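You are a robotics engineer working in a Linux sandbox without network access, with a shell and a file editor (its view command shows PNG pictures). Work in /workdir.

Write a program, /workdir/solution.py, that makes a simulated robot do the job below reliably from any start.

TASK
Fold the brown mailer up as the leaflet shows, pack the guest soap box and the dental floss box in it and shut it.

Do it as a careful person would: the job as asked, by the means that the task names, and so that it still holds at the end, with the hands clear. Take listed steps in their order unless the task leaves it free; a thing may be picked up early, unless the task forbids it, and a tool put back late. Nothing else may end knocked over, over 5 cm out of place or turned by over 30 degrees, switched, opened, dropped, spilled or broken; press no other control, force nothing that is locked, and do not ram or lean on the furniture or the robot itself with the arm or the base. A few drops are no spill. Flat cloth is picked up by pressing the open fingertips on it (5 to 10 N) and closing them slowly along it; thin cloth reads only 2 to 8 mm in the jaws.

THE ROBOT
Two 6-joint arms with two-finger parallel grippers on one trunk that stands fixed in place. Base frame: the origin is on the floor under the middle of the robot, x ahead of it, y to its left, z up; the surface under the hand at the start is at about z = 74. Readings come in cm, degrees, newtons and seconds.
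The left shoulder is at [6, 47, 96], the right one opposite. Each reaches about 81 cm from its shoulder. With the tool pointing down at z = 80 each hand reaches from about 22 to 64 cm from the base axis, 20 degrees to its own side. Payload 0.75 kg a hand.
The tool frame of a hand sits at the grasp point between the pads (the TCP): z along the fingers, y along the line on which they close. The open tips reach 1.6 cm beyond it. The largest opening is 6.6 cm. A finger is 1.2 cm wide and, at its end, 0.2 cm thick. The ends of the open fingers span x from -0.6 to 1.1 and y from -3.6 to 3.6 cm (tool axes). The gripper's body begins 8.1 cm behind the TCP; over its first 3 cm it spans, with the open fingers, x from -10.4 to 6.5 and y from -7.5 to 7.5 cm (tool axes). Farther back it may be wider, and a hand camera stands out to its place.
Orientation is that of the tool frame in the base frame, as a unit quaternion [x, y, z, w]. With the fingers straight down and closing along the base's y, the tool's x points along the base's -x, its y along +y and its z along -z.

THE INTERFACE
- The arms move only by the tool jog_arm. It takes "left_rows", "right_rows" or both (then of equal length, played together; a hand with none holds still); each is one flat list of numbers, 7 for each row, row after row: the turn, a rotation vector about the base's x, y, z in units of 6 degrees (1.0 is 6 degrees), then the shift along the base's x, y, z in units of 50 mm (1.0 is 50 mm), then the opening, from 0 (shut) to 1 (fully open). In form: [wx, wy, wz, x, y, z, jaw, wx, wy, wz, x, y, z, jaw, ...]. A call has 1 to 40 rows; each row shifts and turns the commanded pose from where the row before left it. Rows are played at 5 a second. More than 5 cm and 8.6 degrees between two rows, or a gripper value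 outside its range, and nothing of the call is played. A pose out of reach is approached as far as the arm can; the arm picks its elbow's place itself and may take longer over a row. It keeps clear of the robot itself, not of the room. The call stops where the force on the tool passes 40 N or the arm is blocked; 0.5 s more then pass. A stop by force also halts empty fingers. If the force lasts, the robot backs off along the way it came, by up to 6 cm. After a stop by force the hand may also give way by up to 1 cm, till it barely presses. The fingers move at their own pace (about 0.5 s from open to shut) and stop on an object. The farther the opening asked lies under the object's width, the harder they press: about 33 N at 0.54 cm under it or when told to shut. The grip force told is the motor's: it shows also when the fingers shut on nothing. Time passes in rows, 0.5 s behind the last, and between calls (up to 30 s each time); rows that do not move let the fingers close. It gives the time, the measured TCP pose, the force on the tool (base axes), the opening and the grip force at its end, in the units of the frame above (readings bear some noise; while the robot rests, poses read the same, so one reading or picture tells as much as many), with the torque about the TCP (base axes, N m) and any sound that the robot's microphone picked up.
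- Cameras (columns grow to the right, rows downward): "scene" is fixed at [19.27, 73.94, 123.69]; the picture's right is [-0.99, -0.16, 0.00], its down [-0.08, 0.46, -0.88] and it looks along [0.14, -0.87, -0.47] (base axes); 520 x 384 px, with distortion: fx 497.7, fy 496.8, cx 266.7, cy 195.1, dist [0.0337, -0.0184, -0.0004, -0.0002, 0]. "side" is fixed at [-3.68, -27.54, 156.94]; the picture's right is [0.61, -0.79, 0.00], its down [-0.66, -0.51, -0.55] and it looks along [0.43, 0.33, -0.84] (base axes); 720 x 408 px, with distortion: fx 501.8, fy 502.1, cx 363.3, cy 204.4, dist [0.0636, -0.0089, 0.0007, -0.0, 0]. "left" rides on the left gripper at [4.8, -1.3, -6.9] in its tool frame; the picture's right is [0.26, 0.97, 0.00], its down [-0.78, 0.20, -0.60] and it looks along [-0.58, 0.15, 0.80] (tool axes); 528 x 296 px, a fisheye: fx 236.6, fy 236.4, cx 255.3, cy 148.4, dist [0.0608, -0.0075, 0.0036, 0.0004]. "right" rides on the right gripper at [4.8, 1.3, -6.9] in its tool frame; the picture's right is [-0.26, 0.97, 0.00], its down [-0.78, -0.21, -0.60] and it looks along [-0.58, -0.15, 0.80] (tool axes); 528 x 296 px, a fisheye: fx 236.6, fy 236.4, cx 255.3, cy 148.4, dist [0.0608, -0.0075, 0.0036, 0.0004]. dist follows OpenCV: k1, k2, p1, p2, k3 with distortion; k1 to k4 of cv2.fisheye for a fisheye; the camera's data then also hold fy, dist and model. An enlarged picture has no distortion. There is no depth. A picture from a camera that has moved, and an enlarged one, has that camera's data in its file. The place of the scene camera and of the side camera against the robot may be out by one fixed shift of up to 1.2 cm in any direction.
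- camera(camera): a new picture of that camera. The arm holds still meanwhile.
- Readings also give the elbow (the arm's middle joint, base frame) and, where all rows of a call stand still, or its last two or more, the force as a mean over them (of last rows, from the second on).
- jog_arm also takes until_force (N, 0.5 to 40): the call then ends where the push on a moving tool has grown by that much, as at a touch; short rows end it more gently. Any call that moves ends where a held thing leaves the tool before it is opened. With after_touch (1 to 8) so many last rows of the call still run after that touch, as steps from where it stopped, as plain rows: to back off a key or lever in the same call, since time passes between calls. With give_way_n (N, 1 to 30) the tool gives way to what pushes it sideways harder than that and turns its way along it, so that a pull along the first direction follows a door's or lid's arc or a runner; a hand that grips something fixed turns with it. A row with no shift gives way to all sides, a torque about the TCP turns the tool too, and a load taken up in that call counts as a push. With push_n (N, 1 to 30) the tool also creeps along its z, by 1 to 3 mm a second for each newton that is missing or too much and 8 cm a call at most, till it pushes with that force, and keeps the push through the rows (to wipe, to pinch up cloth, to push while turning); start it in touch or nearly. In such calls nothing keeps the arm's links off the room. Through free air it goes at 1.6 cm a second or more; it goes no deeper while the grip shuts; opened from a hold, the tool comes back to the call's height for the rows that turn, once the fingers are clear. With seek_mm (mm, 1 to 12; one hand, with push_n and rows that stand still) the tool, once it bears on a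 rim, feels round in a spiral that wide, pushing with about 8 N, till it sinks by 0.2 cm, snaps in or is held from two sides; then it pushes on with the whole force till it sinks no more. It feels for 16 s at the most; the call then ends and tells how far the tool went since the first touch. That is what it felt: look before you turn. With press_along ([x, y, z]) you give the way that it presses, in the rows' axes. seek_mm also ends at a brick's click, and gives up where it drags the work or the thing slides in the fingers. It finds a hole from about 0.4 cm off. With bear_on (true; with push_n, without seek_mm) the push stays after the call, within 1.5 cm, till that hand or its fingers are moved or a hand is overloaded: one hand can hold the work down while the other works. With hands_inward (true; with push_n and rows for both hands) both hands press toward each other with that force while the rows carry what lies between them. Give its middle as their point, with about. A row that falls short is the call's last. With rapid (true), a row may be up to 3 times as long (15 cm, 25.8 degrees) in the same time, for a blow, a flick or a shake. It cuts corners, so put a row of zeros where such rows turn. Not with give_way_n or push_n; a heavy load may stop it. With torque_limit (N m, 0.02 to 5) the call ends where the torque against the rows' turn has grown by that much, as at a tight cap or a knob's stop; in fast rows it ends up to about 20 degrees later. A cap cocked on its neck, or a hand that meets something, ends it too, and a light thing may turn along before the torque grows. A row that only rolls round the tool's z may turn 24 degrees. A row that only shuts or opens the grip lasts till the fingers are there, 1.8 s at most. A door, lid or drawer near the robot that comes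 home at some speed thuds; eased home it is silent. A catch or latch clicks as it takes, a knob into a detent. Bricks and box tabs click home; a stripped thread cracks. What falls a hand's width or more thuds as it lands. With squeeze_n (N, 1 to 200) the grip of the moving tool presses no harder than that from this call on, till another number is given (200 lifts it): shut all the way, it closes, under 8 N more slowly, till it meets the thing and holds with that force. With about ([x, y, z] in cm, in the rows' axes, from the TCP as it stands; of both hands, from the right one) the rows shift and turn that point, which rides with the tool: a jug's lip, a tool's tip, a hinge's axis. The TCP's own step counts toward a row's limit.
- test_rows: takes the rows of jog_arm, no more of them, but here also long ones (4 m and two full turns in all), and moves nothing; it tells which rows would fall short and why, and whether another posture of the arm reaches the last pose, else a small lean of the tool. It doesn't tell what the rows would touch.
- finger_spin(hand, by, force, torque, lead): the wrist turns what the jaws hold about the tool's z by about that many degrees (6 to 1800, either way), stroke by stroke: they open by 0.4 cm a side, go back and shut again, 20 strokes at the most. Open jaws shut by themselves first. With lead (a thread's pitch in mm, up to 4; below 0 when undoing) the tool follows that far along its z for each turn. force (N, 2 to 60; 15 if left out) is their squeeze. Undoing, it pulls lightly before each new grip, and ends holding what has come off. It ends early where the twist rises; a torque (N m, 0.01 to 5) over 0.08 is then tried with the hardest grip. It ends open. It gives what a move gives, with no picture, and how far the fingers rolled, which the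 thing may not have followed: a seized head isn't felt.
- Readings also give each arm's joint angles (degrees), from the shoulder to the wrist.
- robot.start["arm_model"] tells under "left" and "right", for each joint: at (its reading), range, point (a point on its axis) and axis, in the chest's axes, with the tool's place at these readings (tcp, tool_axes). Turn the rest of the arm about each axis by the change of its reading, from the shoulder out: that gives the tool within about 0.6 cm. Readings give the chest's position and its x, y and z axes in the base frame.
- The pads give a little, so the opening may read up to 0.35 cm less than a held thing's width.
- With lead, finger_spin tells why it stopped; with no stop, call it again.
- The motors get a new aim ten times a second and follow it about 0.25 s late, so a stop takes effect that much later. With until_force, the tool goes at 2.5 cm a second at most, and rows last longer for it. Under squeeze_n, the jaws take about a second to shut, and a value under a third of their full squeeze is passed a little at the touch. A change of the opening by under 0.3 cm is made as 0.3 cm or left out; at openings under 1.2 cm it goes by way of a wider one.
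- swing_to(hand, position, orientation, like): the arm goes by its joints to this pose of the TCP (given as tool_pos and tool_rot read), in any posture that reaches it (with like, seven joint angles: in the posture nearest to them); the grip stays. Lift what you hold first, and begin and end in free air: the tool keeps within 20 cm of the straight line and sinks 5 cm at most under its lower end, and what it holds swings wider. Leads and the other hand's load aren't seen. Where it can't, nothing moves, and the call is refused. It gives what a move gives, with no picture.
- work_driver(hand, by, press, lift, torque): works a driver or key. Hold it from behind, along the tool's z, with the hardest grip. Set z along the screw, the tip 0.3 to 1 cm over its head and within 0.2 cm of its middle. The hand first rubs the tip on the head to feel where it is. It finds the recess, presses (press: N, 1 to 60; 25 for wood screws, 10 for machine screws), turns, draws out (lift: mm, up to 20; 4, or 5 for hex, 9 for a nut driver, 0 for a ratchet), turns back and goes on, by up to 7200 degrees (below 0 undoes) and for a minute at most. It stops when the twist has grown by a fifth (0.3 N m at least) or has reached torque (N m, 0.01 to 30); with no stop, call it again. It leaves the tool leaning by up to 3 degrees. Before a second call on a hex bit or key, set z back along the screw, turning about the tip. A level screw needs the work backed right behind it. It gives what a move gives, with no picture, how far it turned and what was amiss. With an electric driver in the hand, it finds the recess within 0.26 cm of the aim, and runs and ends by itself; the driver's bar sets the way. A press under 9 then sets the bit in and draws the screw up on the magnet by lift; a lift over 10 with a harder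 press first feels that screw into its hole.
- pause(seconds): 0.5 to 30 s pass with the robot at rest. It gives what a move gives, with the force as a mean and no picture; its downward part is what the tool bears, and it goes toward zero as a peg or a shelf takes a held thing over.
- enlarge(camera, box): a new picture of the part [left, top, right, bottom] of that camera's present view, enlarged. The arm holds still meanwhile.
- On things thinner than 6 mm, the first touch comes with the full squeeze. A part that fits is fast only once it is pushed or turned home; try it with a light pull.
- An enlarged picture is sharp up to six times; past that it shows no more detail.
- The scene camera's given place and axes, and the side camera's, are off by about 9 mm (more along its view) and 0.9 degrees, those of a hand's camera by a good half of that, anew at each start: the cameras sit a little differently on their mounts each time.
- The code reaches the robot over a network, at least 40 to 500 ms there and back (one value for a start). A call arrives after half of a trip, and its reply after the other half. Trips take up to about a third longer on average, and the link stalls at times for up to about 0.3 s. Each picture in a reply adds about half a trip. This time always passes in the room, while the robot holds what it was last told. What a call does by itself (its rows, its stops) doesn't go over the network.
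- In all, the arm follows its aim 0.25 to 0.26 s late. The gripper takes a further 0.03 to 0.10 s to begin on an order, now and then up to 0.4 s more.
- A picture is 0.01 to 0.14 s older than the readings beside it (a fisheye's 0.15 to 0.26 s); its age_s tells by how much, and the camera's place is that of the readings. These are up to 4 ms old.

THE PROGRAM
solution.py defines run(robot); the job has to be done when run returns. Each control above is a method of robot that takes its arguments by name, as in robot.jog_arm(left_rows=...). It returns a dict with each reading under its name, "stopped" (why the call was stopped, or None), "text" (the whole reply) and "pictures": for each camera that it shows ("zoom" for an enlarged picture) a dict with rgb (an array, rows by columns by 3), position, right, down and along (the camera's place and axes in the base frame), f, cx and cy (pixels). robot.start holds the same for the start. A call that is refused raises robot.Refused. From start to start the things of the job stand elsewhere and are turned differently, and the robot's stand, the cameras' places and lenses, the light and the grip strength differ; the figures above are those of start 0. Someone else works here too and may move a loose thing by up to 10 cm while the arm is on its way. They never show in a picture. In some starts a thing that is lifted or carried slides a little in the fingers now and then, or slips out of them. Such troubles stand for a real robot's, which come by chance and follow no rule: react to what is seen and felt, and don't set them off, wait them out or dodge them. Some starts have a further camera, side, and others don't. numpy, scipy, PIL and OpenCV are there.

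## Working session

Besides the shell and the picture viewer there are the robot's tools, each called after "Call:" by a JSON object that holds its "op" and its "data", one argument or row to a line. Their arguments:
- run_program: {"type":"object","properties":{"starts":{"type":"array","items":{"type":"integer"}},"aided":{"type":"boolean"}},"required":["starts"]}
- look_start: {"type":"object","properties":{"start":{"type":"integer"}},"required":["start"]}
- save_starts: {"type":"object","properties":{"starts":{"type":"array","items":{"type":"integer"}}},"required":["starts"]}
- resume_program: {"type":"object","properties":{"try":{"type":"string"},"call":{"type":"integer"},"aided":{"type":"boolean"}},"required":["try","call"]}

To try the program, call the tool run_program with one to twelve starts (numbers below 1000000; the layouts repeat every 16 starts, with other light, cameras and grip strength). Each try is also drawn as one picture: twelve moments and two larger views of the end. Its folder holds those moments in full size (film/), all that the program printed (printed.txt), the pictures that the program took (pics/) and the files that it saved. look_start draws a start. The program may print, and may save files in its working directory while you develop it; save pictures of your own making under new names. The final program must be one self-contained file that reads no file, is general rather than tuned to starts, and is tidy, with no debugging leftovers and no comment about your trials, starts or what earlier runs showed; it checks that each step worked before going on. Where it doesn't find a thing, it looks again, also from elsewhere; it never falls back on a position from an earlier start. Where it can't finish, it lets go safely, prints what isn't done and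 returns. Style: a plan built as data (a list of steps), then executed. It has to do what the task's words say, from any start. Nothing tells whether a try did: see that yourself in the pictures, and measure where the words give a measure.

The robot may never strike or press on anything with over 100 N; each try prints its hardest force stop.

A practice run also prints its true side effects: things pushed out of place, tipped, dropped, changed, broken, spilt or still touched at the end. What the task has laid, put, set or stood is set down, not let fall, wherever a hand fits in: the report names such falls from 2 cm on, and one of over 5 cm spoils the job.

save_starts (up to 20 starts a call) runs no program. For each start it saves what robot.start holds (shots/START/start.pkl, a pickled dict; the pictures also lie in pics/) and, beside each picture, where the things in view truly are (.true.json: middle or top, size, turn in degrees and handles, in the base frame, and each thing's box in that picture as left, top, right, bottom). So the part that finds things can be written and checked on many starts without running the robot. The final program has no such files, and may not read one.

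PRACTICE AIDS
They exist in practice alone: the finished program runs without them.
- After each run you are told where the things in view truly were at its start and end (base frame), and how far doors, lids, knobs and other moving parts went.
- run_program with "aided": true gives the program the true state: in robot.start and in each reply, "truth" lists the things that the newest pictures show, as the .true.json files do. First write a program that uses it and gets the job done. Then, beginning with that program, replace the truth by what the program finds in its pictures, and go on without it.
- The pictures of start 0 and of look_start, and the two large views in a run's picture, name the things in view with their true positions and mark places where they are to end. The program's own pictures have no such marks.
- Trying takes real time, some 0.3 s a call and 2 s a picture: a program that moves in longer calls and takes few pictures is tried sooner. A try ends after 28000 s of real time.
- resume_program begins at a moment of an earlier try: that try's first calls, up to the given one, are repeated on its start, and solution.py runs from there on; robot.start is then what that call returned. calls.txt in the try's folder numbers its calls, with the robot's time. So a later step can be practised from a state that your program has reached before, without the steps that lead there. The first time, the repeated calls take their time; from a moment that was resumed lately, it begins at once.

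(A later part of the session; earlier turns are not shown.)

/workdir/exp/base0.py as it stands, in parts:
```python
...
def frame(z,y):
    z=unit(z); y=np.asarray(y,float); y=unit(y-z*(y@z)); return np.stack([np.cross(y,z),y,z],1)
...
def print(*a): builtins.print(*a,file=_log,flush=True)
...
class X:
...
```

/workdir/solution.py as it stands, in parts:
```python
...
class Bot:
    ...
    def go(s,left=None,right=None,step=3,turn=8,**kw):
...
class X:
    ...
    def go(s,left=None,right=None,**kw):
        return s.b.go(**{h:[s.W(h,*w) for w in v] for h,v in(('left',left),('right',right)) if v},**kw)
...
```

View /workdir/view/a.png

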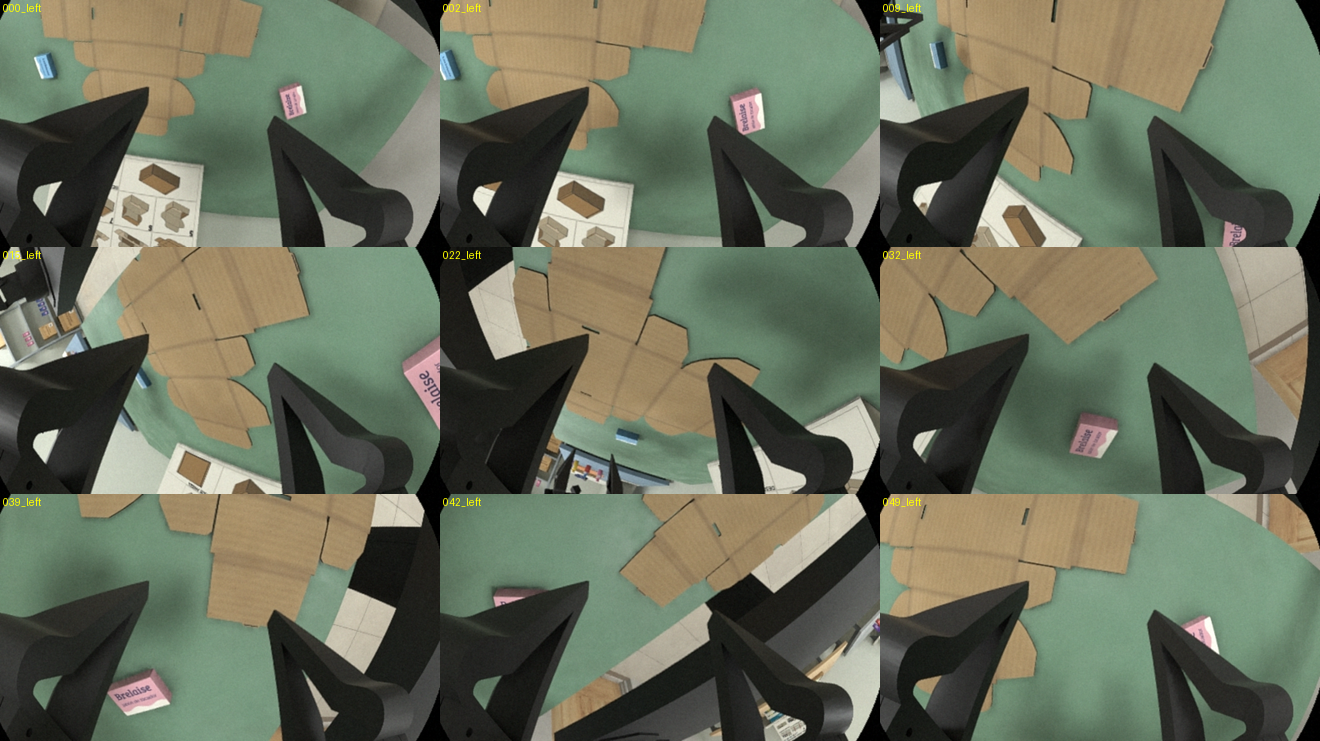

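```bash
mkdir -p /workdir/src /workdir/sim && cd /workdir && cat > src/a_model.py <<'EOF'
"""Folds a roll-end mailer, packs two small boxes in it and shuts it.

Lengths are in cm. The mailer's frame has its origin on the table under the middle of
the bottom panel, u (first axis) toward the lid, v (second axis) to the left, z up.
"""
import cv2
import numpy as np
from scipy.optimize import least_squares
from scipy.spatial.transform import Rotation

SIDE = {'left': 1, 'right': -1}
OTHER = {'left': 'right', 'right': 'left'}
TABLE = 74.0
UP = np.array([0., 0., 1.])


class Failed(Exception):
    """A step could not be done."""


# ---------------------------------------------------------------- geometry

def vec(*values):
    return np.array(values, float)


def unit(v):
    return np.asarray(v, float) / np.linalg.norm(v)


def sin(degrees):
    return np.sin(np.radians(degrees))


def cos(degrees):
    return np.cos(np.radians(degrees))


def wrap(degrees, period=360):
    return (degrees + period / 2) % period - period / 2


def turn(axis, degrees):
    """Rotation matrix about a unit axis."""
    x, y, z = axis
    k = np.array([[0, -z, y], [z, 0, -x], [-y, x, 0]], float)
    return np.eye(3) + sin(degrees) * k + (1 - cos(degrees)) * k @ k


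def rot_y(degrees):
    c, s = cos(degrees), sin(degrees)
    return np.array([[c, 0, s], [0, 1, 0], [-s, 0, c]])


def rot_z(degrees):
    c, s = cos(degrees), sin(degrees)
    return np.array([[c, -s, 0], [s, c, 0], [0, 0, 1]])


def to_rotvec(matrix):
    return Rotation.from_matrix(matrix).as_rotvec(degrees=True)


def from_rotvec(degrees):
    return Rotation.from_rotvec(degrees, degrees=True).as_matrix()


# ---------------------------------------------------------------- the arm and its hand

UPPER_ARM, ELBOW_BEND, FOREARM, WRIST_TO_TCP = 30.585, 11.23, 30.0, 19.97
LONGEST_REACH = 59.6
JOINT_LOW = vec(-172, -102, 4, -172, -103, -172)
JOINT_HIGH = vec(172, 68, 176, 172, 124, 172)
FULL_OPEN = 6.6
TIP = vec(0.33, 0, 1.6)


def shoulder(hand):
    return vec(6, 47 * SIDE[hand], 96)


def forward(hand, q):
    """TCP position and axes, and each joint's axis and place, at joint angles q."""
    s, base = -SIDE[hand], shoulder(hand)
    waist = rot_z(s * q[0])
    elbow = base + waist @ rot_y(q[1] + ELBOW_BEND)[:, 2] * UPPER_ARM
    fore = waist @ rot_y(q[1] + q[2])
    wrist = elbow + fore[:, 2] * FOREARM
    rolled = fore @ rot_z(s * q[3])
    tool = rolled @ rot_y(q[4]) @ rot_z(s * q[5])
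    axes = np.array([s * UP, waist[:, 1], waist[:, 1], s * fore[:, 2], rolled[:, 1], s * tool[:, 2]])
    return wrist + tool[:, 2] * WRIST_TO_TCP, tool, axes, np.array([base, base, elbow, wrist, wrist, wrist])


def inverse(hand, position, tool):
    """The two sets of joint angles for a TCP pose, and by how much it is out of reach."""
    s = -SIDE[hand]
    d = position - tool[:, 2] * WRIST_TO_TCP - shoulder(hand)
    distance = np.linalg.norm(d)
    reach = min(distance, LONGEST_REACH)
    heading = np.degrees(np.arctan2(d[1], d[0]))
    lean = np.degrees(np.arccos(d[2] / distance))
    upper = lean - np.degrees(np.arccos((UPPER_ARM ** 2 + reach ** 2 - FOREARM ** 2) / (2 * UPPER_ARM * reach)))
    fore = lean + np.degrees(np.arccos((FOREARM ** 2 + reach ** 2 - UPPER_ARM ** 2) / (2 * FOREARM * reach)))
    w = (rot_z(heading) @ rot_y(fore)).T @ tool
    arm = [s * heading, upper - ELBOW_BEND, fore - upper + ELBOW_BEND]
    sets = [np.r_[arm, np.degrees([s * np.arctan2(g * w[1, 2], g * w[0, 2]), g * np.arccos(np.clip(w[2, 2], -1, 1)),
                                   s * np.arctan2(g * w[2, 1], -g * w[2, 0])])] for g in (1, -1)]
    return sets, distance - reach


def corners(xs, ys, zs):
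    return np.array([(x, y, z) for x in xs for y in ys for z in zs], float)


def hand_parts(hand, opening):
    """Convex parts of a hand in its tool frame: two fingers, then the body."""
    w = opening / 2
    finger = np.vstack([corners((-0.2, 0.85), (w, w + 0.17), (1.6,)), corners((-0.9, 1.3), (w,), (-1.0,)),
                        corners((-2.9, 2.7), (w + 0.5, w + 2.9), (-4.8,)),
                        corners((-2.1, 2.1), (w + 0.5, w + 2.9), (-8.0,))])
    lens = -1.4 * SIDE[hand]
    return [finger, finger * (1, -1, 1),
            corners((-2.3, 1.8), (-7.5, 7.5), (-10.4, -8.05)),
            corners((1.8, 6.6), (lens - 1.2, lens + 1.2), (-9.6, -7.1)),
            corners((-12, -3.8), (-2.2, 2.2), (-13.5, -9.8)),
            corners((-4, 3.1), (-2.4, 2.4), (-17, -8.1))]


# ---------------------------------------------------------------- the mailer

CARD = 0.3
HALF_DEPTH, HALF_WIDTH = 5.15, 8.82
EAR_HINGE, WING_HINGE = 8.49, 7.68
WALL, LID, TUCK = 5.8, 9.93, 5.16


def blank_panels():
    """Each panel's parent, hinge and outline as it lies in the flat blank."""
    def mirrored(half):
        return half + [(u, -v) for u, v in half[::-1]]

    table = [('bottom', None, (0, 0), (1, 0), mirrored([(-5.15, 8.82), (5.15, 8.82)])),
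             ('front', 'bottom', (-5.15, 0), (-1, 0), mirrored([(-10.9, 8.49), (-5.15, 8.49)])),
             ('back', 'bottom', (5.15, 0), (1, 0), mirrored([(5.15, 8.49), (10.95, 8.49)])),
             ('lid', 'back', (10.95, 0), (1, 0), mirrored([(10.95, 7.68), (20.88, 7.68)])),
             ('tuck', 'lid', (20.88, 0), (1, 0),
              mirrored([(20.88, 7.24), (23.8, 7.24), (24.93, 6.94), (25.75, 6.1), (26.04, 5.0)]))]
    ear = [(5.47, 8.49), (5.47, 12.8), (5.88, 13.2), (9.17, 13.2), (10.62, 10.8), (10.78, 8.49)]
    wing = [(11.28, 7.68), (11.38, 8.55), (11.72, 9.35), (12.3, 10.18), (13.15, 11.0), (14.2, 11.8),
            (15.45, 12.58), (18.55, 12.58), (20.27, 7.68)]
    outer = [(-5.15, 8.82), (-5.29, 9.4), (-5.29, 14.63), (5.29, 14.63), (5.29, 9.4), (5.15, 8.82)]
    for side, s in SIDE.items():
        for name, parent, outline in [
                ('back ear', 'back', ear), ('front ear', 'front', [(-u, v) for u, v in ear]),
                ('wing', 'lid', wing), ('outer', 'bottom', outer),
                ('top', side + ' outer', [(-4.9, 14.63), (-4.9, 15.31), (4.9, 15.31), (4.9, 14.63)]),
                ('inner', side + ' top', [(-4.9, 15.31), (-4.57, 20.85), (4.57, 20.85), (4.9, 15.31)])]:
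            table.append((f'{side} {name}', parent, (0, s * outline[0][1]), (0, s), [(u, s * v) for u, v in outline]))
    panels = {}
    for name, parent, pivot, outward, outline in table:
        outline = np.array(outline, float)
        if cv2.contourArea(outline.astype(np.float32), oriented=True) < 0:
            outline = outline[::-1]
        panels[name] = dict(parent=parent, pivot=vec(*pivot, CARD / 2), axis=vec(outward[1], -outward[0], 0),
                            outline=outline)
    return panels


PANELS = blank_panels()
CREASES = list(PANELS)[1:]


class Mailer:
    """Where the mailer lies and how far each crease is folded: x, y, heading, then the creases."""

    def __init__(self, x, y, heading):
        self.state = np.r_[x, y, heading, np.zeros(len(CREASES))]

    def __getitem__(self, crease):
        return self.state[3 + CREASES.index(crease)]

    def __setitem__(self, crease, degrees):
        self.state[3 + CREASES.index(crease)] = degrees

    def copy(self):
        twin = Mailer(0, 0, 0)
        twin.state = self.state.copy()
        return twin

    @property
    def axes(self):
        return rot_z(self.state[2])

    def at(self, u, v, z):
        """A point of the mailer's frame in the base frame."""
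        return vec(*self.state[:2], TABLE) + self.axes @ vec(u, v, z)

    def local(self, point):
        return (point - self.at(0, 0, 0)) @ self.axes

    def frames(self):
        """For each panel, the rotation and shift that take its flat points to where they are."""
        frames = {'bottom': (self.axes, self.at(0, 0, 0))}
        for name, degrees in zip(CREASES, self.state[3:]):
            panel = PANELS[name]
            axes, shift = frames[panel['parent']]
            own = axes @ turn(panel['axis'], degrees)
            frames[name] = (own, shift + (axes - own) @ panel['pivot'])
        return frames

    def point(self, panel, u, v, z=CARD / 2):
        """Where a point of the flat blank is now."""
        axes, shift = self.frames()[panel]
        return axes @ vec(u, v, z) + shift
EOF
cat > sim/lsim.py <<'EOF'
# local replica of the robot + mailer, for prototyping only
import numpy as np, mujoco, cv2, pickle, sys
from scipy.spatial import ConvexHull
exec(open('/workdir/src/a_model.py').read())
LAY={0:(27.7,3.2,-115,43,25.8,35.5,-22.6),1:(32.8,1,-114,45.9,35.8,29.4,-27.3),2:(34.9,-9.3,-129,39.8,27.1,32.8,-36.1),3:(43.6,0.8,-157,67.2,34.4,26.8,-20),4:(28,-10.1,-110,40.8,23.8,49.5,-33.3),5:(33.5,3.7,-78,43.1,23.4,38.7,-28.7),6:(32.1,-5,-96,46.5,18.6,26.6,-31.5),7:(30.2,-1.9,-87,42.1,24.3,35.5,-29.1),8:(33.1,7.1,-77,53.9,39,34.6,-19.8),9:(34.1,-5.6,-97,51.6,15.1,39.5,-30.1),10:(32.9,-10.9,-54,41.5,24.1,32.9,-35.7),11:(34.4,-5.4,-62,41.8,21.6,37.5,-50.4),12:(34.1,-6.1,-87,43.4,26.5,46.2,-27),13:(37.3,-2.1,-58,39.4,23.9,35.4,-27),14:(36.5,-8.7,-126,43.9,28.7,46.5,-39.4),15:(37.5,-8,-113,44.5,18,40.9,-38.6),
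 -1:(33,0,-90,43,33,38,-33)}
def S(v,k=0.01): return ' '.join('%.6g'%(x*k) for x in np.ravel(v))
class Refused(Exception): pass
class Sim:
    Refused=Refused
    def __init__(s,layout=-1,seed=0,noise=1.0,**kw):
        rng=s.rng=np.random.default_rng(seed); s.noise=noise; U=lambda a,b:(a+b)/2+(rng.uniform(a,b)-(a+b)/2)*(noise>0)
        P=s.P=dict(k=U(0.45,0.8),mu_f=U(0.8,1.1),mu_c=U(0.35,0.6),mu_t=U(0.4,0.7),set0=0.49,set1=0.6,dens=U(0.04,0.06)); P.update(kw)
        L=LAY[layout]; meshes=[]; s.shapes={}
        def geom(V,col,extra=''):
            n='g%d'%len(meshes); V=np.asarray(V,float); meshes.append(''); s.shapes[n]=(V,col)
            lo,hi=V.min(0),V.max(0)
            if len(V)==8 and np.all((np.abs(V-lo)<1e-9)|(np.abs(V-hi)<1e-9)): return f'<geom name="{n}" type="box" pos="{S((lo+hi)/2)}" size="{S((hi-lo)/2)}" {extra}/>'
            meshes[-1]=f'<mesh name="{n}" vertex="{S(V)}"/>'
            return f'<geom name="{n}" type="mesh" mesh="{n}" {extra}/>'
        arms='';act='';eq='';ex=''
        s.K=np.array([200,270,210,60,110,30.]); FR=np.array([0.25,2.0,1.55,0.1,0.2,0.06]); s.play=np.array([0.13,0.32,0.05,0.22,0.22,0.25])*U(0.7,1.3)
        for h,sg in SIDE.items():
            z=-sg; fr=FR*U(0.85,1.15); D=s.K*0.07; A=[0.3,0.4,0.3,0.05,0.08,0.02]; col=(60,60,64) if sg>0 else (75,60,60)
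            J=lambda i,ax:f'<joint name="{h}{i}" axis="{ax}" frictionloss="{fr[i]}" damping="{D[i]}" armature="{A[i]}" solimpfriction="0.999 0.9999 0.001" solreffriction="0.004 1"/>'
            ct=f'contype="{2 if sg>0 else 4}" conaffinity="{5 if sg>0 else 3}" priority="2"'; c2=ct+' friction="0.6"'
            I=lambda m,p:f'<inertial pos="{S(p)}" mass="{m}" diaginertia="{m*.003} {m*.003} {m*.003}"/>'
            e=rot_y(ELBOW_BEND)[:,2]*UPPER_ARM; parts=hand_parts(h,0)
            fing=''.join(f'<body name="{h}_finger{i}" gravcomp="1">{I(0.05,(0,0,-5))}<joint name="{h}f{i}" type="slide" axis="0 {d} 0" range="-0.001 0.033" damping="150" armature="1"/>{geom(parts[i],col,ct+" condim=%r friction=%r"%("4","%g 0.003"%P["mu_f"]))}</body>' for i,d in((0,1),(1,-1)))
            arms+=f'''<body name="{h}_waist" pos="{S(shoulder(h))}" gravcomp="1">{I(.5,(0,0,0))}{J(0,f"0 0 {z}")}<body name="{h}_upper" gravcomp="1">{I(.8,e*.6)}{J(1,"0 1 0")}{geom(np.vstack([corners((-2,2),(-3,3),(0,)),corners((-2,2),(-3,3),(0,))+e]),col,c2)}
<body name="{h}_fore" pos="{S(e)}" gravcomp="1">{I(.4,(0,0,12))}{J(2,"0 1 0")}{geom(corners((-2,2),(-2.5,2.5),(0,20)),col,c2)}<body name="{h}_roll" pos="0 0 0.30" gravcomp="1">{I(.3,(0,0,-4))}{J(3,f"0 0 {z}")}{geom(corners((-2,2),(-3.5,3.5),(-10,1.5)),col,c2)}
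<body name="{h}_wrist" gravcomp="1">{I(.2,(0,0,4))}{J(4,"0 1 0")}{geom(corners((-3.7,1.7),(-2.5,2.5),(0,3)),col,c2)}<body name="{h}_hand" pos="0 0 {WRIST_TO_TCP/100}" gravcomp="1">{I(.5,(0,0,-11))}{J(5,f"0 0 {z}")}{"".join(geom(p,col,c2) for p in parts[2:])}{fing}</body></body></body></body></body></body>'''
            act+=''.join(f'<position joint="{h}{i}" kp="{s.K[i]}"/>' for i in range(6))+f'<position joint="{h}f0" kp="24000" forcerange="-66 66"/>'
            eq+=f'<joint joint1="{h}f0" joint2="{h}f1" solref="0.004 1" solimp="0.99 0.999 0.001"/>'
        cc=f'density="{P["dens"]/CARD*1000}" friction="{P["mu_c"]}"'
        def slab(poly,col=(190,150,100)): return geom([(u,v,z) for u,v in poly for z in(0,CARD)],col,cc)
        rect=lambda a,b,c,d:[(a,c),(b,c),(b,d),(a,d)]
        def body(n):
            p=PANELS[n]; kids=''.join(body(k) for k in PANELS if PANELS[k]['parent']==n)
            if n=='bottom':
                g=slab(rect(-5.15,5.15,-8,8))+''.join(slab(rect(*r)) for t in(1,-1) for r in((-5.15,-1.07,t*8,t*8.82),(1.07,5.15,t*8,t*8.82),(-1.07,1.07,t*8.44,t*8.82)))
                return f'<body name="bottom" pos="{S((L[0],L[1],74.001))}" euler="0 0 {np.radians(L[2]+90)}"><joint name="m" type="free" armature="0.00002"/>{g}{kids}</body>'
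            o=p['outline']; on=np.abs((o-p['pivot'][:2])@np.array([-p['axis'][1],p['axis'][0]]))<1e-6; ln=np.ptp(o[on]@p['axis'][:2]); k=P['k']*ln/100
            col=(205,140,90) if 'ear' in n else (200,170,90) if 'wing' in n or n=='tuck' else (175,150,115) if 'inner' in n else (190,150,100)
            g=slab(o,col)
            if n=='front': g=slab(rect(-10.9,-5.15,1.15,8.49))+slab(rect(-10.9,-5.15,-1.15,-8.49))+slab(rect(-10.0,-5.15,-1.15,1.15))
            if 'inner' in n: t=np.sign(o[0,1]); g+=slab(rect(-.9,.9,t*20.85,t*21.15),col)
            return f'<body name="{n}"><joint name="{n}" pos="{S(p["pivot"])}" axis="{S(p["axis"],1)}" range="{np.radians(P.get("low",-30))} {np.radians(140)}" stiffness="{k}" damping="{k*0.03}" frictionloss="{k*0.023}" armature="0.00002" solimplimit="0.99 0.999 0.001" solreflimit="0.004 1" solimpfriction="0.99 0.999 0.001" solreffriction="0.004 1"/>{g}{kids}</body>'
        items=''
        for n,xy,sz,m,col in(('soap',L[3:5],(6.8,4.4,1.8),0.04,(235,150,180)),('floss',L[5:7],(5.2,4,1.7),0.018,(110,170,235))):
            items+=f'<body name="{n}" pos="{S((*xy,74+sz[2]/2))}" euler="0 0 {rng.uniform(-3,3)}"><freejoint name="{n}"/>{geom(corners(*[(-a/2,a/2) for a in sz]),col,"mass=%r friction=%r"%(str(m),"0.5"))}</body>'
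        lx=P.get('leaf',L[0]+31)
        world=f'<geom name="table" type="plane" pos="0 0 0.74" size="2 2 .1" friction="{P["mu_t"]}" priority="1"/>'+geom(corners((20,85),(-60,60),(72,74)),(105,135,105),'contype="0" conaffinity="0"')
        world+='<body name="platform">'+geom(corners((-10,17.5),(-60,60),(60,84)),(90,90,90),'contype="0" conaffinity="6"')+'</body><body name="leaflet">'+geom([(lx+a+(z-74)*0.45,y,z) for a in(0,.5) for y in(-21,21) for z in(74,101)],(230,230,220))+'</body>'
        mail=body('bottom')
        for h in SIDE: ex+=f'<exclude body1="{h} outer" body2="{h} inner"/>' if P.get('exc') else ''
        xml=f'''<mujoco><compiler angle="radian"/><option timestep="0.002" integrator="implicitfast" cone="elliptic" impratio="10"><flag multiccd="enable"/></option>
<default><geom solref="0.005 1" solimp="0.98 0.999 0.0005"/></default><asset>{"".join(meshes)}</asset><worldbody>{world}{arms}{mail}{items}</worldbody><contact>{ex}</contact><equality>{eq}</equality><actuator>{act}</actuator></mujoco>'''
        m=s.m=mujoco.MjModel.from_xml_string(xml); d=s.d=mujoco.MjData(m)
        s.qa={h:m.joint(h+'0').qposadr[0] for h in SIDE}; s.ca={'left':0,'right':7}; s.ha=np.array([m.joint(n).qposadr[0] for n in CREASES])
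        s.off={h:rng.normal(0,1,6)*np.array([.08,.06,.08,.15,.15,.3])*noise for h in SIDE}
        s.st=dict(cmd={},q={},jaw={},lag={},back={},grip={},sq={},hist={})
        for h,p in(('left',(39.6,24.7,104)),('right',(39,-14.7,97.7))):
            s.st['cmd'][h]=(np.array(p),rot_y(180)); q=inverse(h,*s.st['cmd'][h])[0][0]; s.st['q'][h]=q; s.st['jaw'][h]=1.; s.st['lag'][h]=q.copy(); s.st['back'][h]=q.copy(); s.st['grip'][h]=0.033; s.st['sq'][h]=33; s.st['hist'][h]=[np.r_[q,1]]*6
            d.qpos[s.qa[h]:s.qa[h]+8]=np.r_[np.radians(q+s.off[h]),.033,.033]
        s.film=[]; s.events={}; s.tag=''; s.maxF=0; s.calls=0; s.faces=None
        mujoco.mj_forward(m,d); s.wait(1); s.start=s.read()
    def save(s): return dict(st=pickle.dumps(s.st),qpos=s.d.qpos.copy(),qvel=s.d.qvel.copy(),spring=s.m.qpos_spring.copy(),t=s.d.time,ctrl=s.d.ctrl.copy())
    def load(s,z): s.st=pickle.loads(z['st']); s.d.qpos[:]=z['qpos']; s.d.qvel[:]=z['qvel']; s.m.qpos_spring[:]=z['spring']; s.d.time=z['t']; s.d.ctrl[:]=z['ctrl']; s.film=[]; mujoco.mj_forward(s.m,s.d)
    def sag(s,h):
        d=s.d; w=d.body(h+'_roll').xpos; t=d.body(h+'_hand').xipos; e=d.body(h+'_fore').xpos; o=shoulder(h)/100; a=unit((w-o)[:2])
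        return np.r_[0,0.17*9.81*((0.82*(e-o)+0.45*(w-o)+0.8*(t-o))[:2]@a),0,0,0,0]
    def tick(s):
        st=s.st; d=s.d; m=s.m
        for h in SIDE:
            H=st['hist'][h]; H.append(np.r_[st['q'][h],st['jaw'][h]]); a=H.pop(0)
            st['lag'][h]+=(a[:6]-st['lag'][h])*0.3; st['back'][h]=np.clip(st['back'][h],st['lag'][h]-s.play,st['lag'][h]+s.play)
            c=s.ca[h]; d.ctrl[c:c+6]=np.radians(st['back'][h]+s.off[h]+s.sag(h))
            st['grip'][h]+=np.clip(a[6]*0.033-(0.002 if a[6]<0.01 else 0)-st['grip'][h],-.0013,.0013); d.ctrl[c+6]=st['grip'][h]; m.actuator_forcerange[c+6]=(-2*min(33,st['sq'][h]),66)
        mujoco.mj_step(m,d,10)
        th=d.qpos[s.ha]; r=m.qpos_spring[s.ha]; r=np.maximum(r,s.P['set0']*th); m.qpos_spring[s.ha]=r+np.maximum(0,s.P['set1']*th-r)*0.02/3.5
        n=int(round(d.time/0.02))
        if n%10==0: s.film.append((d.time,s.tag,d.qpos.copy()))
        if n%5==0:
            f=np.zeros(6); B=m.geom_bodyid[d.contact.geom]
            for i in np.nonzero((B>2).any(1)&(B<19).any(1)&((B>2)&(B<19)).any(1))[0]:
                a,b=m.body(B[i,0]).name,m.body(B[i,1]).name; mujoco.mj_contactForce(m,d,i,f)
                k=(s.tag,)+tuple(sorted((a.rstrip('01'),b.rstrip('01')))); e=s.events.setdefault(k,[d.time,0]); e[1]=max(e[1],f[0])
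    def wait(s,t):
        for _ in range(int(round(t/0.02))): s.tick()
    def joints(s,h): return np.degrees(s.d.qpos[s.qa[h]:s.qa[h]+6])-s.off[h]
    def wrench(s,h):
        q=s.joints(h); p,R,ax,pt=forward(h,q); a=s.qa[h]; tau=-s.d.actuator_force[s.ca[h]:s.ca[h]+6]+s.m.dof_damping[a:a+6]*s.d.qvel[a:a+6]
        Jt=np.c_[np.cross(ax,(p-pt)/100),ax*0.1]; w=np.linalg.solve(Jt.T@Jt+1e-4*np.eye(6),Jt.T@tau); return w[:3],w[3:]*0.1
    def read(s,stopped=None):
        r=dict(clock=s.d.time,stopped=stopped,text='',pictures={})
        for h in SIDE:
            q=s.joints(h); p,R,_,_=forward(h,q); F,T=s.wrench(h); a=s.qa[h]
            r.update({h+'_tool_pos':p.round(2).tolist(),h+'_tool_rot':Rotation.from_matrix(R).as_quat().round(3).tolist(),h+'_wrist_force':(F+s.rng.normal(0,.4,3)).round(1).tolist(),h+'_wrist_torque':T.round(2).tolist(),h+'_grip_width':round(max(0,s.d.qpos[a+6:a+8].sum()*100),2),h+'_gripper_force':round(abs(s.d.actuator_force[s.ca[h]+6])/2,1),h+'_joint angles':np.insert(q,2,0).round(1).tolist()})
        return r
    def aim(s,h,p,R):
        sets,short=inverse(h,p,R); q0=s.st['q'][h]; q=min((q0+wrap(q-q0) for q in sets),key=lambda q:np.abs(q-q0).sum()); qc=np.clip(q,JOINT_LOW-3,JOINT_HIGH+3)
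        if short>0.05 or np.abs(q-qc).max()>0.5: e=s.events.setdefault((s.tag,h,'LIMIT%d'%(np.abs(q-qc).argmax() if short<=0.05 else 9)),[s.d.time,0]); e[1]=max(e[1],short,np.abs(q-qc).max())
        return qc
    def pause(s,seconds): s.wait(seconds+0.2); return s.read()
    def jog_arm(s,left_rows=None,right_rows=None,squeeze_n=None):
        rows={h:np.reshape(r,(-1,7)) for h,r in(('left',left_rows),('right',right_rows)) if r is not None}; s.calls+=1
        n={len(r) for r in rows.values()}; assert len(n)==1; n=n.pop(); assert 1<=n<=40
        for r in rows.values():
            if np.linalg.norm(r[:,:3],axis=1).max()*6>8.6 or np.linalg.norm(r[:,3:6],axis=1).max()>1 or r[:,6].min()<0 or r[:,6].max()>1: raise Refused('row too long')
        s.wait(0.1); st=s.st; stopped=None
        for h in rows:
            if squeeze_n: st['sq'][h]=squeeze_n
        for i in range(n):
            q0={h:st['q'][h].copy() for h in rows}; q1={}
            for h,r in rows.items():
                p,R=st['cmd'][h]; st['cmd'][h]=(p+r[i,3:6]*5,from_rotvec(r[i,:3]*6)@R); q1[h]=s.aim(h,*st['cmd'][h]); st['jaw'][h]=r[i,6]
            N=max(10,int(max(np.abs(q1[h]-q0[h]).max() for h in rows)/2.5))
            for k in range(N):
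                for h in rows: st['q'][h]=q0[h]+(q1[h]-q0[h])*(k+1)/N
                s.tick()
                if k%5==4:
                    for h in rows:
                        F=np.linalg.norm(s.wrench(h)[0]); s.maxF=max(s.maxF,F)
                        if F>40: stopped=f'stopped in row {i+1} ({h} hand): the force on the tool passed its limit'
                if stopped: break
            if stopped:
                s.events[(s.tag,'STOP',stopped[:32])]=[s.d.time,40]
                for h in SIDE: q=s.joints(h)-s.sag(h); st['q'][h]=q; st['cmd'][h]=forward(h,q)[:2]
                break
        s.wait(0.5); r=s.read(stopped); s.wait(0.1); return r
    def truth(s):
        b=s.d.body('bottom'); R=b.xmat.reshape(3,3)
        return np.r_[b.xpos[:2]*100,np.degrees(np.arctan2(R[1,0],R[0,0])),np.degrees(s.d.qpos[s.ha])]
    def item(s,n):
        b=s.d.body(n); R=b.xmat.reshape(3,3); return np.r_[b.xpos*100,np.degrees(np.arctan2(R[1,0],R[0,0])),np.degrees(np.arccos(min(1,R[2,2])))]
    def render(s,qpos,at,az,el,half,W=330,H=280):
        m=s.m
        if s.faces is None:
            s.faces=[]; s.d2=mujoco.MjData(m)
            for n,(V,col) in s.shapes.items():
                E=np.unique(ConvexHull(V).equations.round(4),axis=0); fs=[]
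                for e in E:
                    i=np.nonzero(np.abs(V@e[:3]+e[3])<0.02)[0]; fs.append((e[:3],i))
                s.faces.append((m.geom(n).bodyid[0],V,np.array(col),fs))
        d=s.d2; d.qpos[:]=qpos; mujoco.mj_kinematics(m,d)
        f=-vec(cos(az)*cos(el),sin(az)*cos(el),sin(el)); r=vec(-sin(az),cos(az),0); C=np.stack([r,np.cross(f,r),f],1); k=W/2/half
        W2,H2,k=W*2,H*2,k*2; im=np.full((H2,W2,3),235,np.uint8); Z=np.full((H2,W2),1e9,np.float32)
        for b,V,col,fs in s.faces:
            if b in(1,2) and (f[0]>0.3 if b==1 else f[0]<-0.3): continue
            R=d.xmat[b].reshape(3,3); X=((V@R.T+d.xpos[b]*100)-at)@C*k+(W2/2,H2/2,0)
            for n,i in fs:
                nw=R@n; n=nw@C
                if n[2]>-1e-3: continue
                x=X[i]; lo=np.maximum(np.floor(x[:,:2].min(0)),0).astype(int); hi=np.minimum(np.ceil(x[:,:2].max(0))+1,(W2,H2)).astype(int)
                if (hi<=lo).any(): continue
                M=np.zeros((hi[1]-lo[1],hi[0]-lo[0]),np.uint8); poly=cv2.convexHull(((x[:,:2]-lo)*8).round().astype(np.int32)); cv2.fillConvexPoly(M,poly,1,shift=3); cv2.polylines(M,[poly],True,2,1,shift=3)
                z=np.clip(x[0,2]-(n[0]*(np.arange(lo[0],hi[0],dtype=np.float32)-x[0,0])[None]+n[1]*(np.arange(lo[1],hi[1],dtype=np.float32)-x[0,1])[:,None])/n[2],x[:,2].min(),x[:,2].max())
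                Zs=Z[lo[1]:hi[1],lo[0]:hi[0]]; w=(M>0)&(z<Zs); Zs[w]=z[w]; c=np.minimum(255,col*(0.75+0.25*nw@vec(.3,.45,.84)-0.25*n[2])); I=im[lo[1]:hi[1],lo[0]:hi[0]]; I[w]=c; I[w&(M==2)]=c*0.45
        return cv2.resize(im,(W,H),interpolation=cv2.INTER_AREA)
if __name__=='__main__':
    import time
    s=Sim(); t=time.time(); s.wait(5); print(time.time()-t,s.d.ncon,s.start,[s.m.body(i).name for i in range(s.m.nbody)])
    t=time.time(); im=s.render(s.d.qpos,vec(35,0,80),200,30,45,800,500); print(time.time()-t); cv2.imwrite('/workdir/view/a.png',im[...,::-1])
EOF
python3 sim/lsim.py
```

```text
0.25926852226257324 103 {'clock': 1.0000000000000007, 'stopped': None, 'text': '', 'pictures': {}, 'left_tool_pos': [39.67, 24.66, 103.59], 'left_tool_rot': [-0.0, 1.0, 0.003, -0.004], 'left_wrist_force': [-5.7, 3.7, 0.7], 'left_wrist_torque': [-0.71, -1.07, 0.0], 'left_grip_width': np.float64(6.6), 'left_gripper_force': np.float64(0.0), 'left_joint angles': [33.6, 9.1, 0.0, 83.0, 0.0, 88.4, 33.6], 'right_tool_pos': [39.01, -14.69, 97.06], 'right_tool_rot': [0.0, 1.0, -0.005, -0.005], 'right_wrist_force': [-4.7, -5.0, 0.8], 'right_wrist_torque': [0.92, -0.94, -0.0], 'right_grip_width': np.float64(6.6), 'right_gripper_force': np.float64(0.0), 'right_joint angles': [44.4, 22.1, 0.0, 76.5, 0.0, 82.1, 44.4]} ['world', 'platform', 'leaflet', 'left_waist', 'left_upper', 'left_fore', 'left_roll', 'left_wrist', 'left_hand', 'left_finger0', 'left_finger1', 'right_waist', 'right_upper', 'right_fore', 'right_roll', 'right_wrist', 'right_hand', 'right_finger0', 'right_finger1', 'bottom', 'front', 'left front ear', 'right front ear', 'back', 'lid', 'tuck', 'left wing', 'right wing', 'left back ear', 'right back ear', 'left outer', 'left top', 'left inner', 'right outer', 'right top', 'right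 inner', 'soap', 'floss']Traceback (most recent call last):
  File "/workdir/sim/lsim.py", line 164, in <module>
    t=time.time(); im=s.render(s.d.qpos,vec(35,0,80),200,30,45,800,500); print(time.time()-t); cv2.imwrite('/workdir/view/a.png',im[...,::-1])
                      ~~~~~~~~^^^^^^^^^^^^^^^^^^^^^^^^^^^^^^^^^^^^^^^^^
  File "/workdir/sim/lsim.py", line 145, in render
    s.faces.append((m.geom(n).bodyid[0],V,np.array(col),fs))
                    ~~~~~~^^^
KeyError: "Invalid name 'g27'. Valid names: ['g0', 'g1', 'g10', 'g11', 'g12', 'g13', 'g14', 'g15', 'g16', 'g17', 'g18', 'g19', 'g2', 'g20', 'g21', 'g22', 'g23', 'g24', 'g25', 'g26', 'g28', 'g29', 'g3', 'g30', 'g31', 'g32', 'g33', 'g34', 'g35', 'g36', 'g37', 'g38', 'g39', 'g4', 'g40', 'g41', 'g42', 'g43', 'g44', 'g45', 'g46', 'g47', 'g48', 'g49', 'g5', 'g50', 'g51', 'g52', 'g6', 'g7', 'g8', 'g9', 'table']"
```

View /workdir/view/a.png

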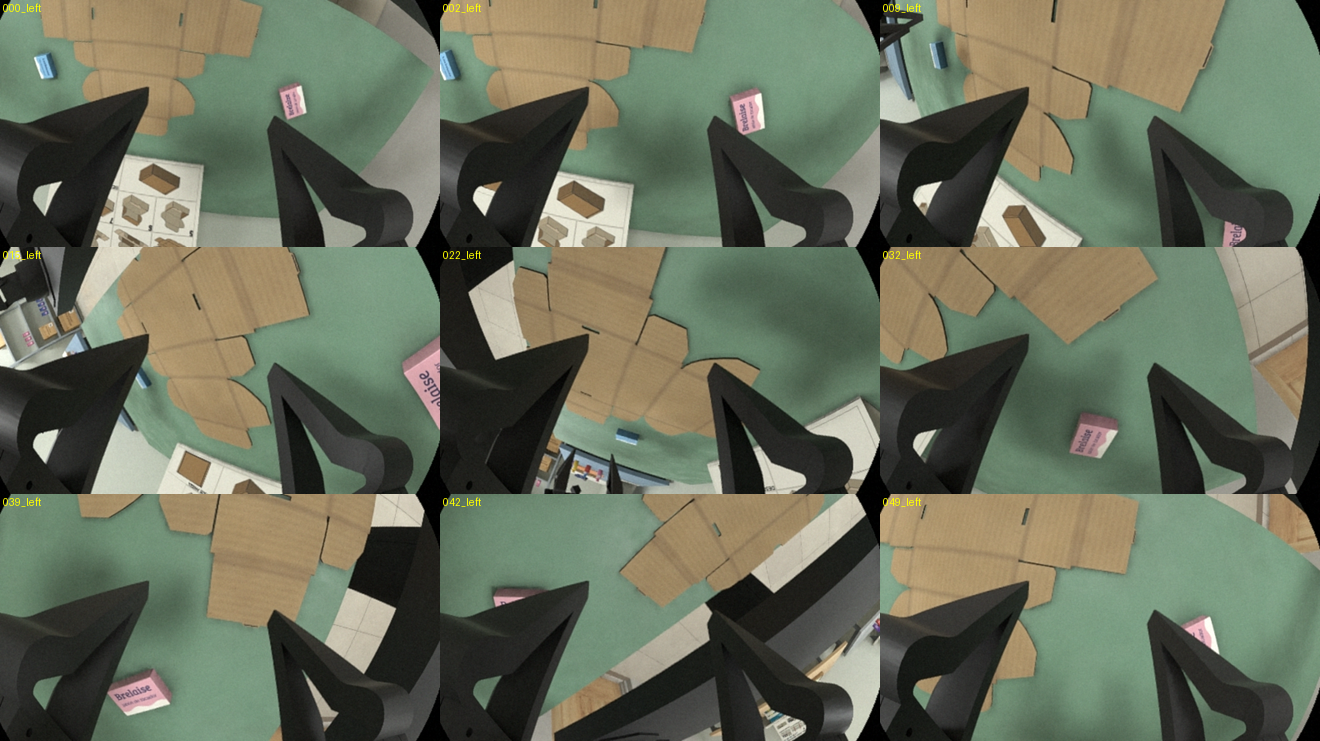

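```bash
cd /workdir && python3 - <<'EOF'
s=open('sim/lsim.py').read()
s=s.replace("            g=slab(o,col)\n","            if n!='front': g=slab(o,col)\n")
open('sim/lsim.py','w').write(s)
EOF
cat > src/b_motion.py <<'EOF'


# ---------------------------------------------------------------- moving the arms

SLACK = vec(0.17, 0.66, 0.40, 0.25, 0.25, 0.28)       # degrees a joint trails its command
GIVE = vec(0.29, 0.21, 0.25, 0.7, 0.4, 1.5)           # degrees a joint gives per N m
ROW_SHIFT, ROW_TURN = 4.95, 8.5


class Bumped(Failed):
    """A move was stopped by force."""


class Aim:
    """A pose for a hand: where a fingertip (finger +1 or -1) or the point between both (0) is to be.

    force is what the hand is to exert there, pace the cm per row on the way, rows the least rows."""

    def __init__(self, point, axes, opening, finger=0, force=(0, 0, 0), pace=1.5, rows=1):
        self.point, self.axes, self.opening, self.finger = vec(*point), axes, opening, finger
        self.force, self.pace, self.rows = vec(*force), pace, rows

    def tcp(self):
        return self.point - self.axes @ (TIP + (0, self.finger * self.opening / 2, 0))

    def but(self, **changes):
        return Aim(**{**vars(self), **changes})

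    def moved(self, shift, **changes):
        return self.but(point=self.point + shift, **changes)

    def backed(self, distance, **changes):
        """The same pose, drawn back along the fingers."""
        return self.moved(-distance * self.axes[:, 2], **{'force': (0, 0, 0), **changes})

    def by_finger(self, finger):
        return self.moved(self.axes[:, 1] * (finger - self.finger) * self.opening / 2, finger=finger)

    def rows_to(self, goal):
        start = self.by_finger(goal.finger)
        angle = np.linalg.norm(to_rotvec(goal.axes @ self.axes.T))
        return int(np.ceil(max(np.linalg.norm(goal.point - start.point) / goal.pace, angle / 6.5, goal.rows) - 1e-6))

    def toward(self, goal, part):
        start = self.by_finger(goal.finger)
        return goal.but(axes=from_rotvec(part * to_rotvec(goal.axes @ self.axes.T)) @ self.axes,
                        **{key: (1 - part) * getattr(start, key) + part * getattr(goal, key)
                           for key in ('point', 'opening', 'force')})


def hand_balls(hand, opening):
    """Balls (x, y, z, radius) in the tool frame that cover a hand and its wrist."""
    w = opening / 2
    balls = [(5.4, -1.4 * SIDE[hand], -8.3, 1.8), (-9.8, 0, -11.6, 3.3), (-6, 0, -11.6, 3.3),
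             (-0.5, 0, -12, 4.3), (-0.5, 0, -16, 4.3), (0, 0, -20, 4.3)]
    for s in (1, -1):
        balls += [(0.3, s * (w + 0.2), 1.0, 0.8), (0.2, s * (w + 0.6), -0.8, 1.6), (0, s * (w + 1.2), -3.2, 2.5),
                  (0, s * (w + 1.7), -6, 3.0), (-0.2, s * 3.0, -9.2, 2.5), (-0.2, s * 6.0, -9.2, 2.5)]
    return np.array(balls)


class Arm:
    """Turns true poses into rows, allowing for the joints' offsets, slack, sag and give."""

    def __init__(self, hand, reply):
        self.hand = hand
        self.offsets = np.zeros(6)
        self.trim = np.zeros(6)
        self.sense = np.zeros(6)
        self.read(reply)
        self.forget_command()
        self.command = (self.command[0], rot_y(180))

    def read(self, reply):
        hand = self.hand
        self.tcp = np.array(reply[hand + '_tool_pos'])
        self.tool = Rotation.from_quat(reply[hand + '_tool_rot']).as_matrix()
        self.force = np.array(reply[hand + '_wrist_force'])
        self.width = reply[hand + '_grip_width']
        q = np.delete(reply[hand + '_joint angles'], 2)
        position, tool, axes, places = forward(hand, q)
        slopes = np.vstack([np.radians(np.cross(axes, position - places)).T * 8, axes.T * 0.8, np.eye(6)])
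        misfit = np.r_[(self.tcp - position) * 8, to_rotvec(self.tool @ tool.T) * 0.8, np.zeros(6)]
        self.reading = q + np.linalg.lstsq(slopes, misfit, rcond=None)[0]

    @property
    def joints(self):
        return self.reading + self.offsets

    def pose(self, finger=0):
        """Where the hand truly is."""
        position, tool = forward(self.hand, self.joints)[:2]
        return Aim(position + tool @ TIP, tool, self.width).by_finger(finger)

    def forget_command(self):
        """Takes the arm to be commanded to where it stands."""
        self.aim, self.wanted, self.goal = self.pose(), self.joints, self.reading
        self.trim, self.sense = np.zeros(6), np.zeros(6)
        self.command = forward(self.hand, self.reading - self.sag(self.reading))[:2]

    def sag(self, q):
        _, tool, _, places = forward(self.hand, q)
        elbow, wrist = places[2:4] - places[0]
        moment = (0.82 * elbow + 1.25 * wrist + 7.2 * tool[:, 2])[:2] @ unit(wrist[:2]) * 0.0981
        return vec(0, 0.17 * moment, 0, 0, 0, 0)

    def solve(self, aim, like):
        """The joint angles for a pose that lie nearest to like, and how far they are from possible."""
        sets, short = inverse(self.hand, aim.tcp(), aim.axes)
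        q = min((like + wrap(q - like) for q in sets), key=lambda q: np.abs(q - like).sum())
        return q, short + np.abs(q - np.clip(q, JOINT_LOW, JOINT_HIGH)).max() / 10

    def posture(self, aims):
        """The joint angles at the first pose from which all the others can be reached in one go."""
        best = None
        for first in inverse(self.hand, aims[0].tcp(), aims[0].axes)[0]:
            q, worst = self.solve(aims[0], first)
            for before, after in zip(aims, aims[1:]):
                for part in (0.33, 0.67, 1):
                    q, excess = self.solve(before.toward(after, part), q)
                    worst = max(worst, excess)
            cost = 1000 * worst + np.abs(first - self.wanted).max() + 120 * (first[4] * self.wanted[4] < 0)
            if best is None or cost < best[0]:
                best = (cost, first, worst)
        return best[1:]

    def row(self, q, opening, force):
        """The row that brings the true joint angles to q, pressing with force."""
        goal = q - self.offsets + self.trim
        self.sense = np.clip(self.sense + (goal - self.goal) / 0.08, -1, 1)
        self.wanted, self.goal = q, goal
        position, tool, axes, places = forward(self.hand, q)
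        torque = np.cross(axes, position + tool @ TIP - places) @ force / 100
        position, tool = forward(self.hand, goal + SLACK * self.sense + GIVE * torque - self.sag(q))[:2]
        shift, spin = position - self.command[0], to_rotvec(tool @ self.command[1].T)
        part = 1 / max(1, np.linalg.norm(shift) / ROW_SHIFT, np.linalg.norm(spin) / ROW_TURN)
        self.behind = part < 1
        self.command = (self.command[0] + part * shift, from_rotvec(part * spin) @ self.command[1])
        return [*(part * spin / 6), *(part * shift / 5), np.clip(opening / FULL_OPEN, 0, 1)]

    def balls(self, q, opening):
        position, tool, _, places = forward(self.hand, q)
        balls = hand_balls(self.hand, opening)
        balls[:, :3] = balls[:, :3] @ tool.T + position
        return np.vstack([balls, [(*(places[3] + part * (places[2] - places[3])), 4) for part in (0.2, 0.4, 0.6)]])


def clearance(balls, others):
    """The least gap between some balls and other balls, the table and the robot's own deck."""
    gaps = np.linalg.norm(balls[:, None, :3] - others[None, :, :3], axis=2) - others[:, 3]
    deck = np.hypot(np.maximum(balls[:, 0] - 17.5, 0), np.maximum(balls[:, 2] - 84.5, 0))
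    return (np.minimum.reduce([gaps.min(1), deck, balls[:, 2] - TABLE]) - balls[:, 3]).min()


class Arms:
    """Both arms: straight strokes through poses, and free travel that keeps clear of things."""

    def __init__(self, robot):
        self.robot = robot
        self.arms = {hand: Arm(hand, robot.start) for hand in SIDE}
        self.heard = ''

    def __getitem__(self, hand):
        return self.arms[hand]

    def take(self, reply):
        self.heard += reply['text']
        for arm in self.arms.values():
            arm.read(reply)

    def wait(self, seconds):
        self.take(self.robot.pause(seconds=seconds))

    def play(self, tracks, **options):
        """Plays, for each hand, a list of (joint angles, opening, force)."""
        rows = {hand: [] for hand in tracks}
        count = 0
        while count < max(map(len, tracks.values())) or any(self[hand].behind for hand in tracks):
            for hand, track in tracks.items():
                rows[hand] += map(float, self[hand].row(*track[min(count, len(track) - 1)]))
            count += 1
        for first in range(0, count, 40):
            reply = self.robot.jog_arm(**{hand + '_rows': rows[hand][7 * first:7 * first + 280] for hand in rows},
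                                       **options)
            self.take(reply)
            if reply['stopped']:
                for arm in self.arms.values():
                    arm.forget_command()
                raise Bumped(reply['stopped'])

    def stroke(self, paths, **options):
        """Moves hands in straight lines through their poses, keeping in step pose by pose."""
        tracks = {hand: [] for hand in paths}
        for index in range(max(map(len, paths.values()))):
            goals = {hand: path[min(index, len(path) - 1)] for hand, path in paths.items()}
            count = max(self[hand].aim.rows_to(goals[hand]) for hand, path in paths.items() if index < len(path))
            for hand, goal in goals.items():
                arm, track = self[hand], tracks[hand]
                for k in range(count):
                    aim = arm.aim.toward(goal, (k + 1) / count)
                    track.append((arm.solve(aim, track[-1][0] if track else arm.wanted)[0], aim.opening, aim.force))
                arm.aim = goal
        self.play(tracks, **options)

    def settle(self, *hands, within=0.12):
        """Trims hands in free air till they read where they are meant to be."""
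        for _ in range(3):
            off = [hand for hand in hands
                   if np.linalg.norm(self[hand].pose(self[hand].aim.finger).point - self[hand].aim.point) > within]
            if not off:
                break
            for hand in off:
                error = self[hand].wanted - self[hand].joints
                self[hand].trim += np.clip(error, -1, 1) * (np.abs(error) > (0.06, 0.06, 0.1, 0.25, 0.15, 0.4))
            self.stroke({hand: [self[hand].aim.but(rows=1)] for hand in off})

    def route(self, hand, goal, opening, obstacles):
        """A joint path from where the hand is to the joint angles goal, bowed as far as it needs to keep clear."""
        arm = self[hand]
        start = arm.wanted
        ends = [forward(hand, q)[3][3] for q in (start, goal)]
        widest = max(opening, arm.aim.opening)
        need = min(2.0, *(clearance(arm.balls(q, widest), obstacles) - 0.3 for q in (start, goal)))

        def joints_at(part, bow):
            wrist = ends[0] + part * (ends[1] - ends[0]) + bow * min(1, 1.6 * sin(180 * part))
            late = np.clip((part - 0.15) / 0.7, 0, 1) if bow.any() else part
            return np.r_[inverse(hand, wrist + WRIST_TO_TCP * UP, np.eye(3))[0][0][:3],
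                         (start + late * (goal - start))[3:]]

        best = None
        for back, out, up in [(0, 0, 0), (0, 0, 4), (0, 4, 4), (0, 0, 9), (0, 8, 8), (4, 4, 14), (0, 14, 14),
                              (6, 10, 22), (0, 20, 24)]:
            bow = vec(-back, SIDE[hand] * out, up)
            gap = min(clearance(arm.balls(joints_at(part, bow), widest), obstacles) for part in np.linspace(0, 1, 25))
            if best is None or gap > best[0]:
                best = (gap, bow)
            if gap >= need:
                break
        parts = np.linspace(0, 1, 41)
        path = [joints_at(part, best[1]) for part in parts]
        poses = [forward(hand, q)[:2] for q in path]
        effort = np.cumsum([0] + [max(np.linalg.norm(b[0] - a[0]) / 4, np.linalg.norm(to_rotvec(b[1] @ a[1].T)) / 7.8,
                                      np.abs(q - p).max() / 12, 1e-6)
                                  for a, b, p, q in zip(poses, poses[1:], path, path[1:])])
        steps = np.linspace(0, effort[-1], int(effort[-1]) + 2)[1:]
        return [joints_at(part, best[1]) for part in np.interp(steps, effort, parts)]

    def travel(self, paths, obstacles):
        """Takes hands through free air to the first pose of their paths."""
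        goals = {hand: self[hand].posture(path)[0] for hand, path in paths.items()}
        tracks = {}
        for hand, path in paths.items():
            other = self[OTHER[hand]]
            near = np.vstack([obstacles, other.balls(goals.get(other.hand, other.wanted), other.aim.opening)])
            tracks[hand] = [(q, path[0].opening, np.zeros(3))
                            for q in self.route(hand, goals[hand], path[0].opening, near)]
            self[hand].aim = path[0]
            self[hand].trim = np.zeros(6)
        self.play(tracks)
EOF
cat > exp/e6.py <<'EOF'

import pickle
np.set_printoptions(precision=2,suppress=True,linewidth=200)
_log=open('log.txt','w')
def log(*a): print(*a,file=_log,flush=True)
def tool_axes(hand,az,el,roll):
    s=SIDE[hand]
    return rot_z(-s*az)@rot_y(90+el)@rot_z(s*roll)
def run(robot):
    A=Arms(robot); data=[]; obs=np.array([[200,0,0,1.]])
    def rec(tag):
        for h in SIDE:
            a=A[h]; data.append(dict(tag=tag,h=h,q=a.reading.copy(),want=a.wanted.copy(),sense=a.sense.copy(),trim=a.trim.copy(),F=a.force.copy(),cmd=a.command))
            if h=='left': log(tag,'e',a.pose().point-a.aim.by_finger(0).point,'dq',a.joints-a.wanted,'s',a.sense.round(0).astype(int),'q',a.joints.round(0))
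    def P(x,y,z,az,el,roll,**k): return {h:[Aim((x,s*y,74+z),tool_axes(h,az,el,roll),6.6,**k)] for h,s in SIDE.items()}
    rec('start')
    for a in[(36,14,6,90,70,0),(36,14,5,90,65,90),(34,13,4,90,65,-90),(38,13,5,0,70,170),(40,12,12,90,10,0),(40,12,18,90,10,100),(40,12,18,90,10,-100),(30,12,4,30,75,-60),(40,14,4,90,35,-90)]:
        A.travel(P(*a),obs); rec('trav'); A.settle(*SIDE); rec('sett')
        for d in[(1,0,0),(0,-1,0),(0,0,-1),(-1,0,0),(0,1,0),(0,0,1)]:
            A.stroke({h:[A[h].aim.moved(vec(*d)*(1,SIDE[h],1)*1.2)] for h in SIDE}); rec('step')
    for h in SIDE:
        a=A[h]; p,R=a.command; p=p+(0,0,3)
        r=robot.swing_to(hand=h,position=[float(x) for x in p],orientation=[float(x) for x in Rotation.from_matrix(R).as_quat()]); A.take(r); a.command=(p,R); log(r['clock'],a.tcp-p)
    for d in[(0,0,1),(0,0,1),(0,0,-1),(1,0,0),(-1,0,0)]:
        A.stroke({h:[A[h].aim.moved(vec(*d)*1.2)] for h in SIDE}); rec('swng')
    pickle.dump(data,open('data.pkl','wb'))
EOF
cat src/a_model.py src/b_motion.py exp/e6.py > solution.py; python3 sim/lsim.py | tail -1
```

```text
0.09504103660583496
```

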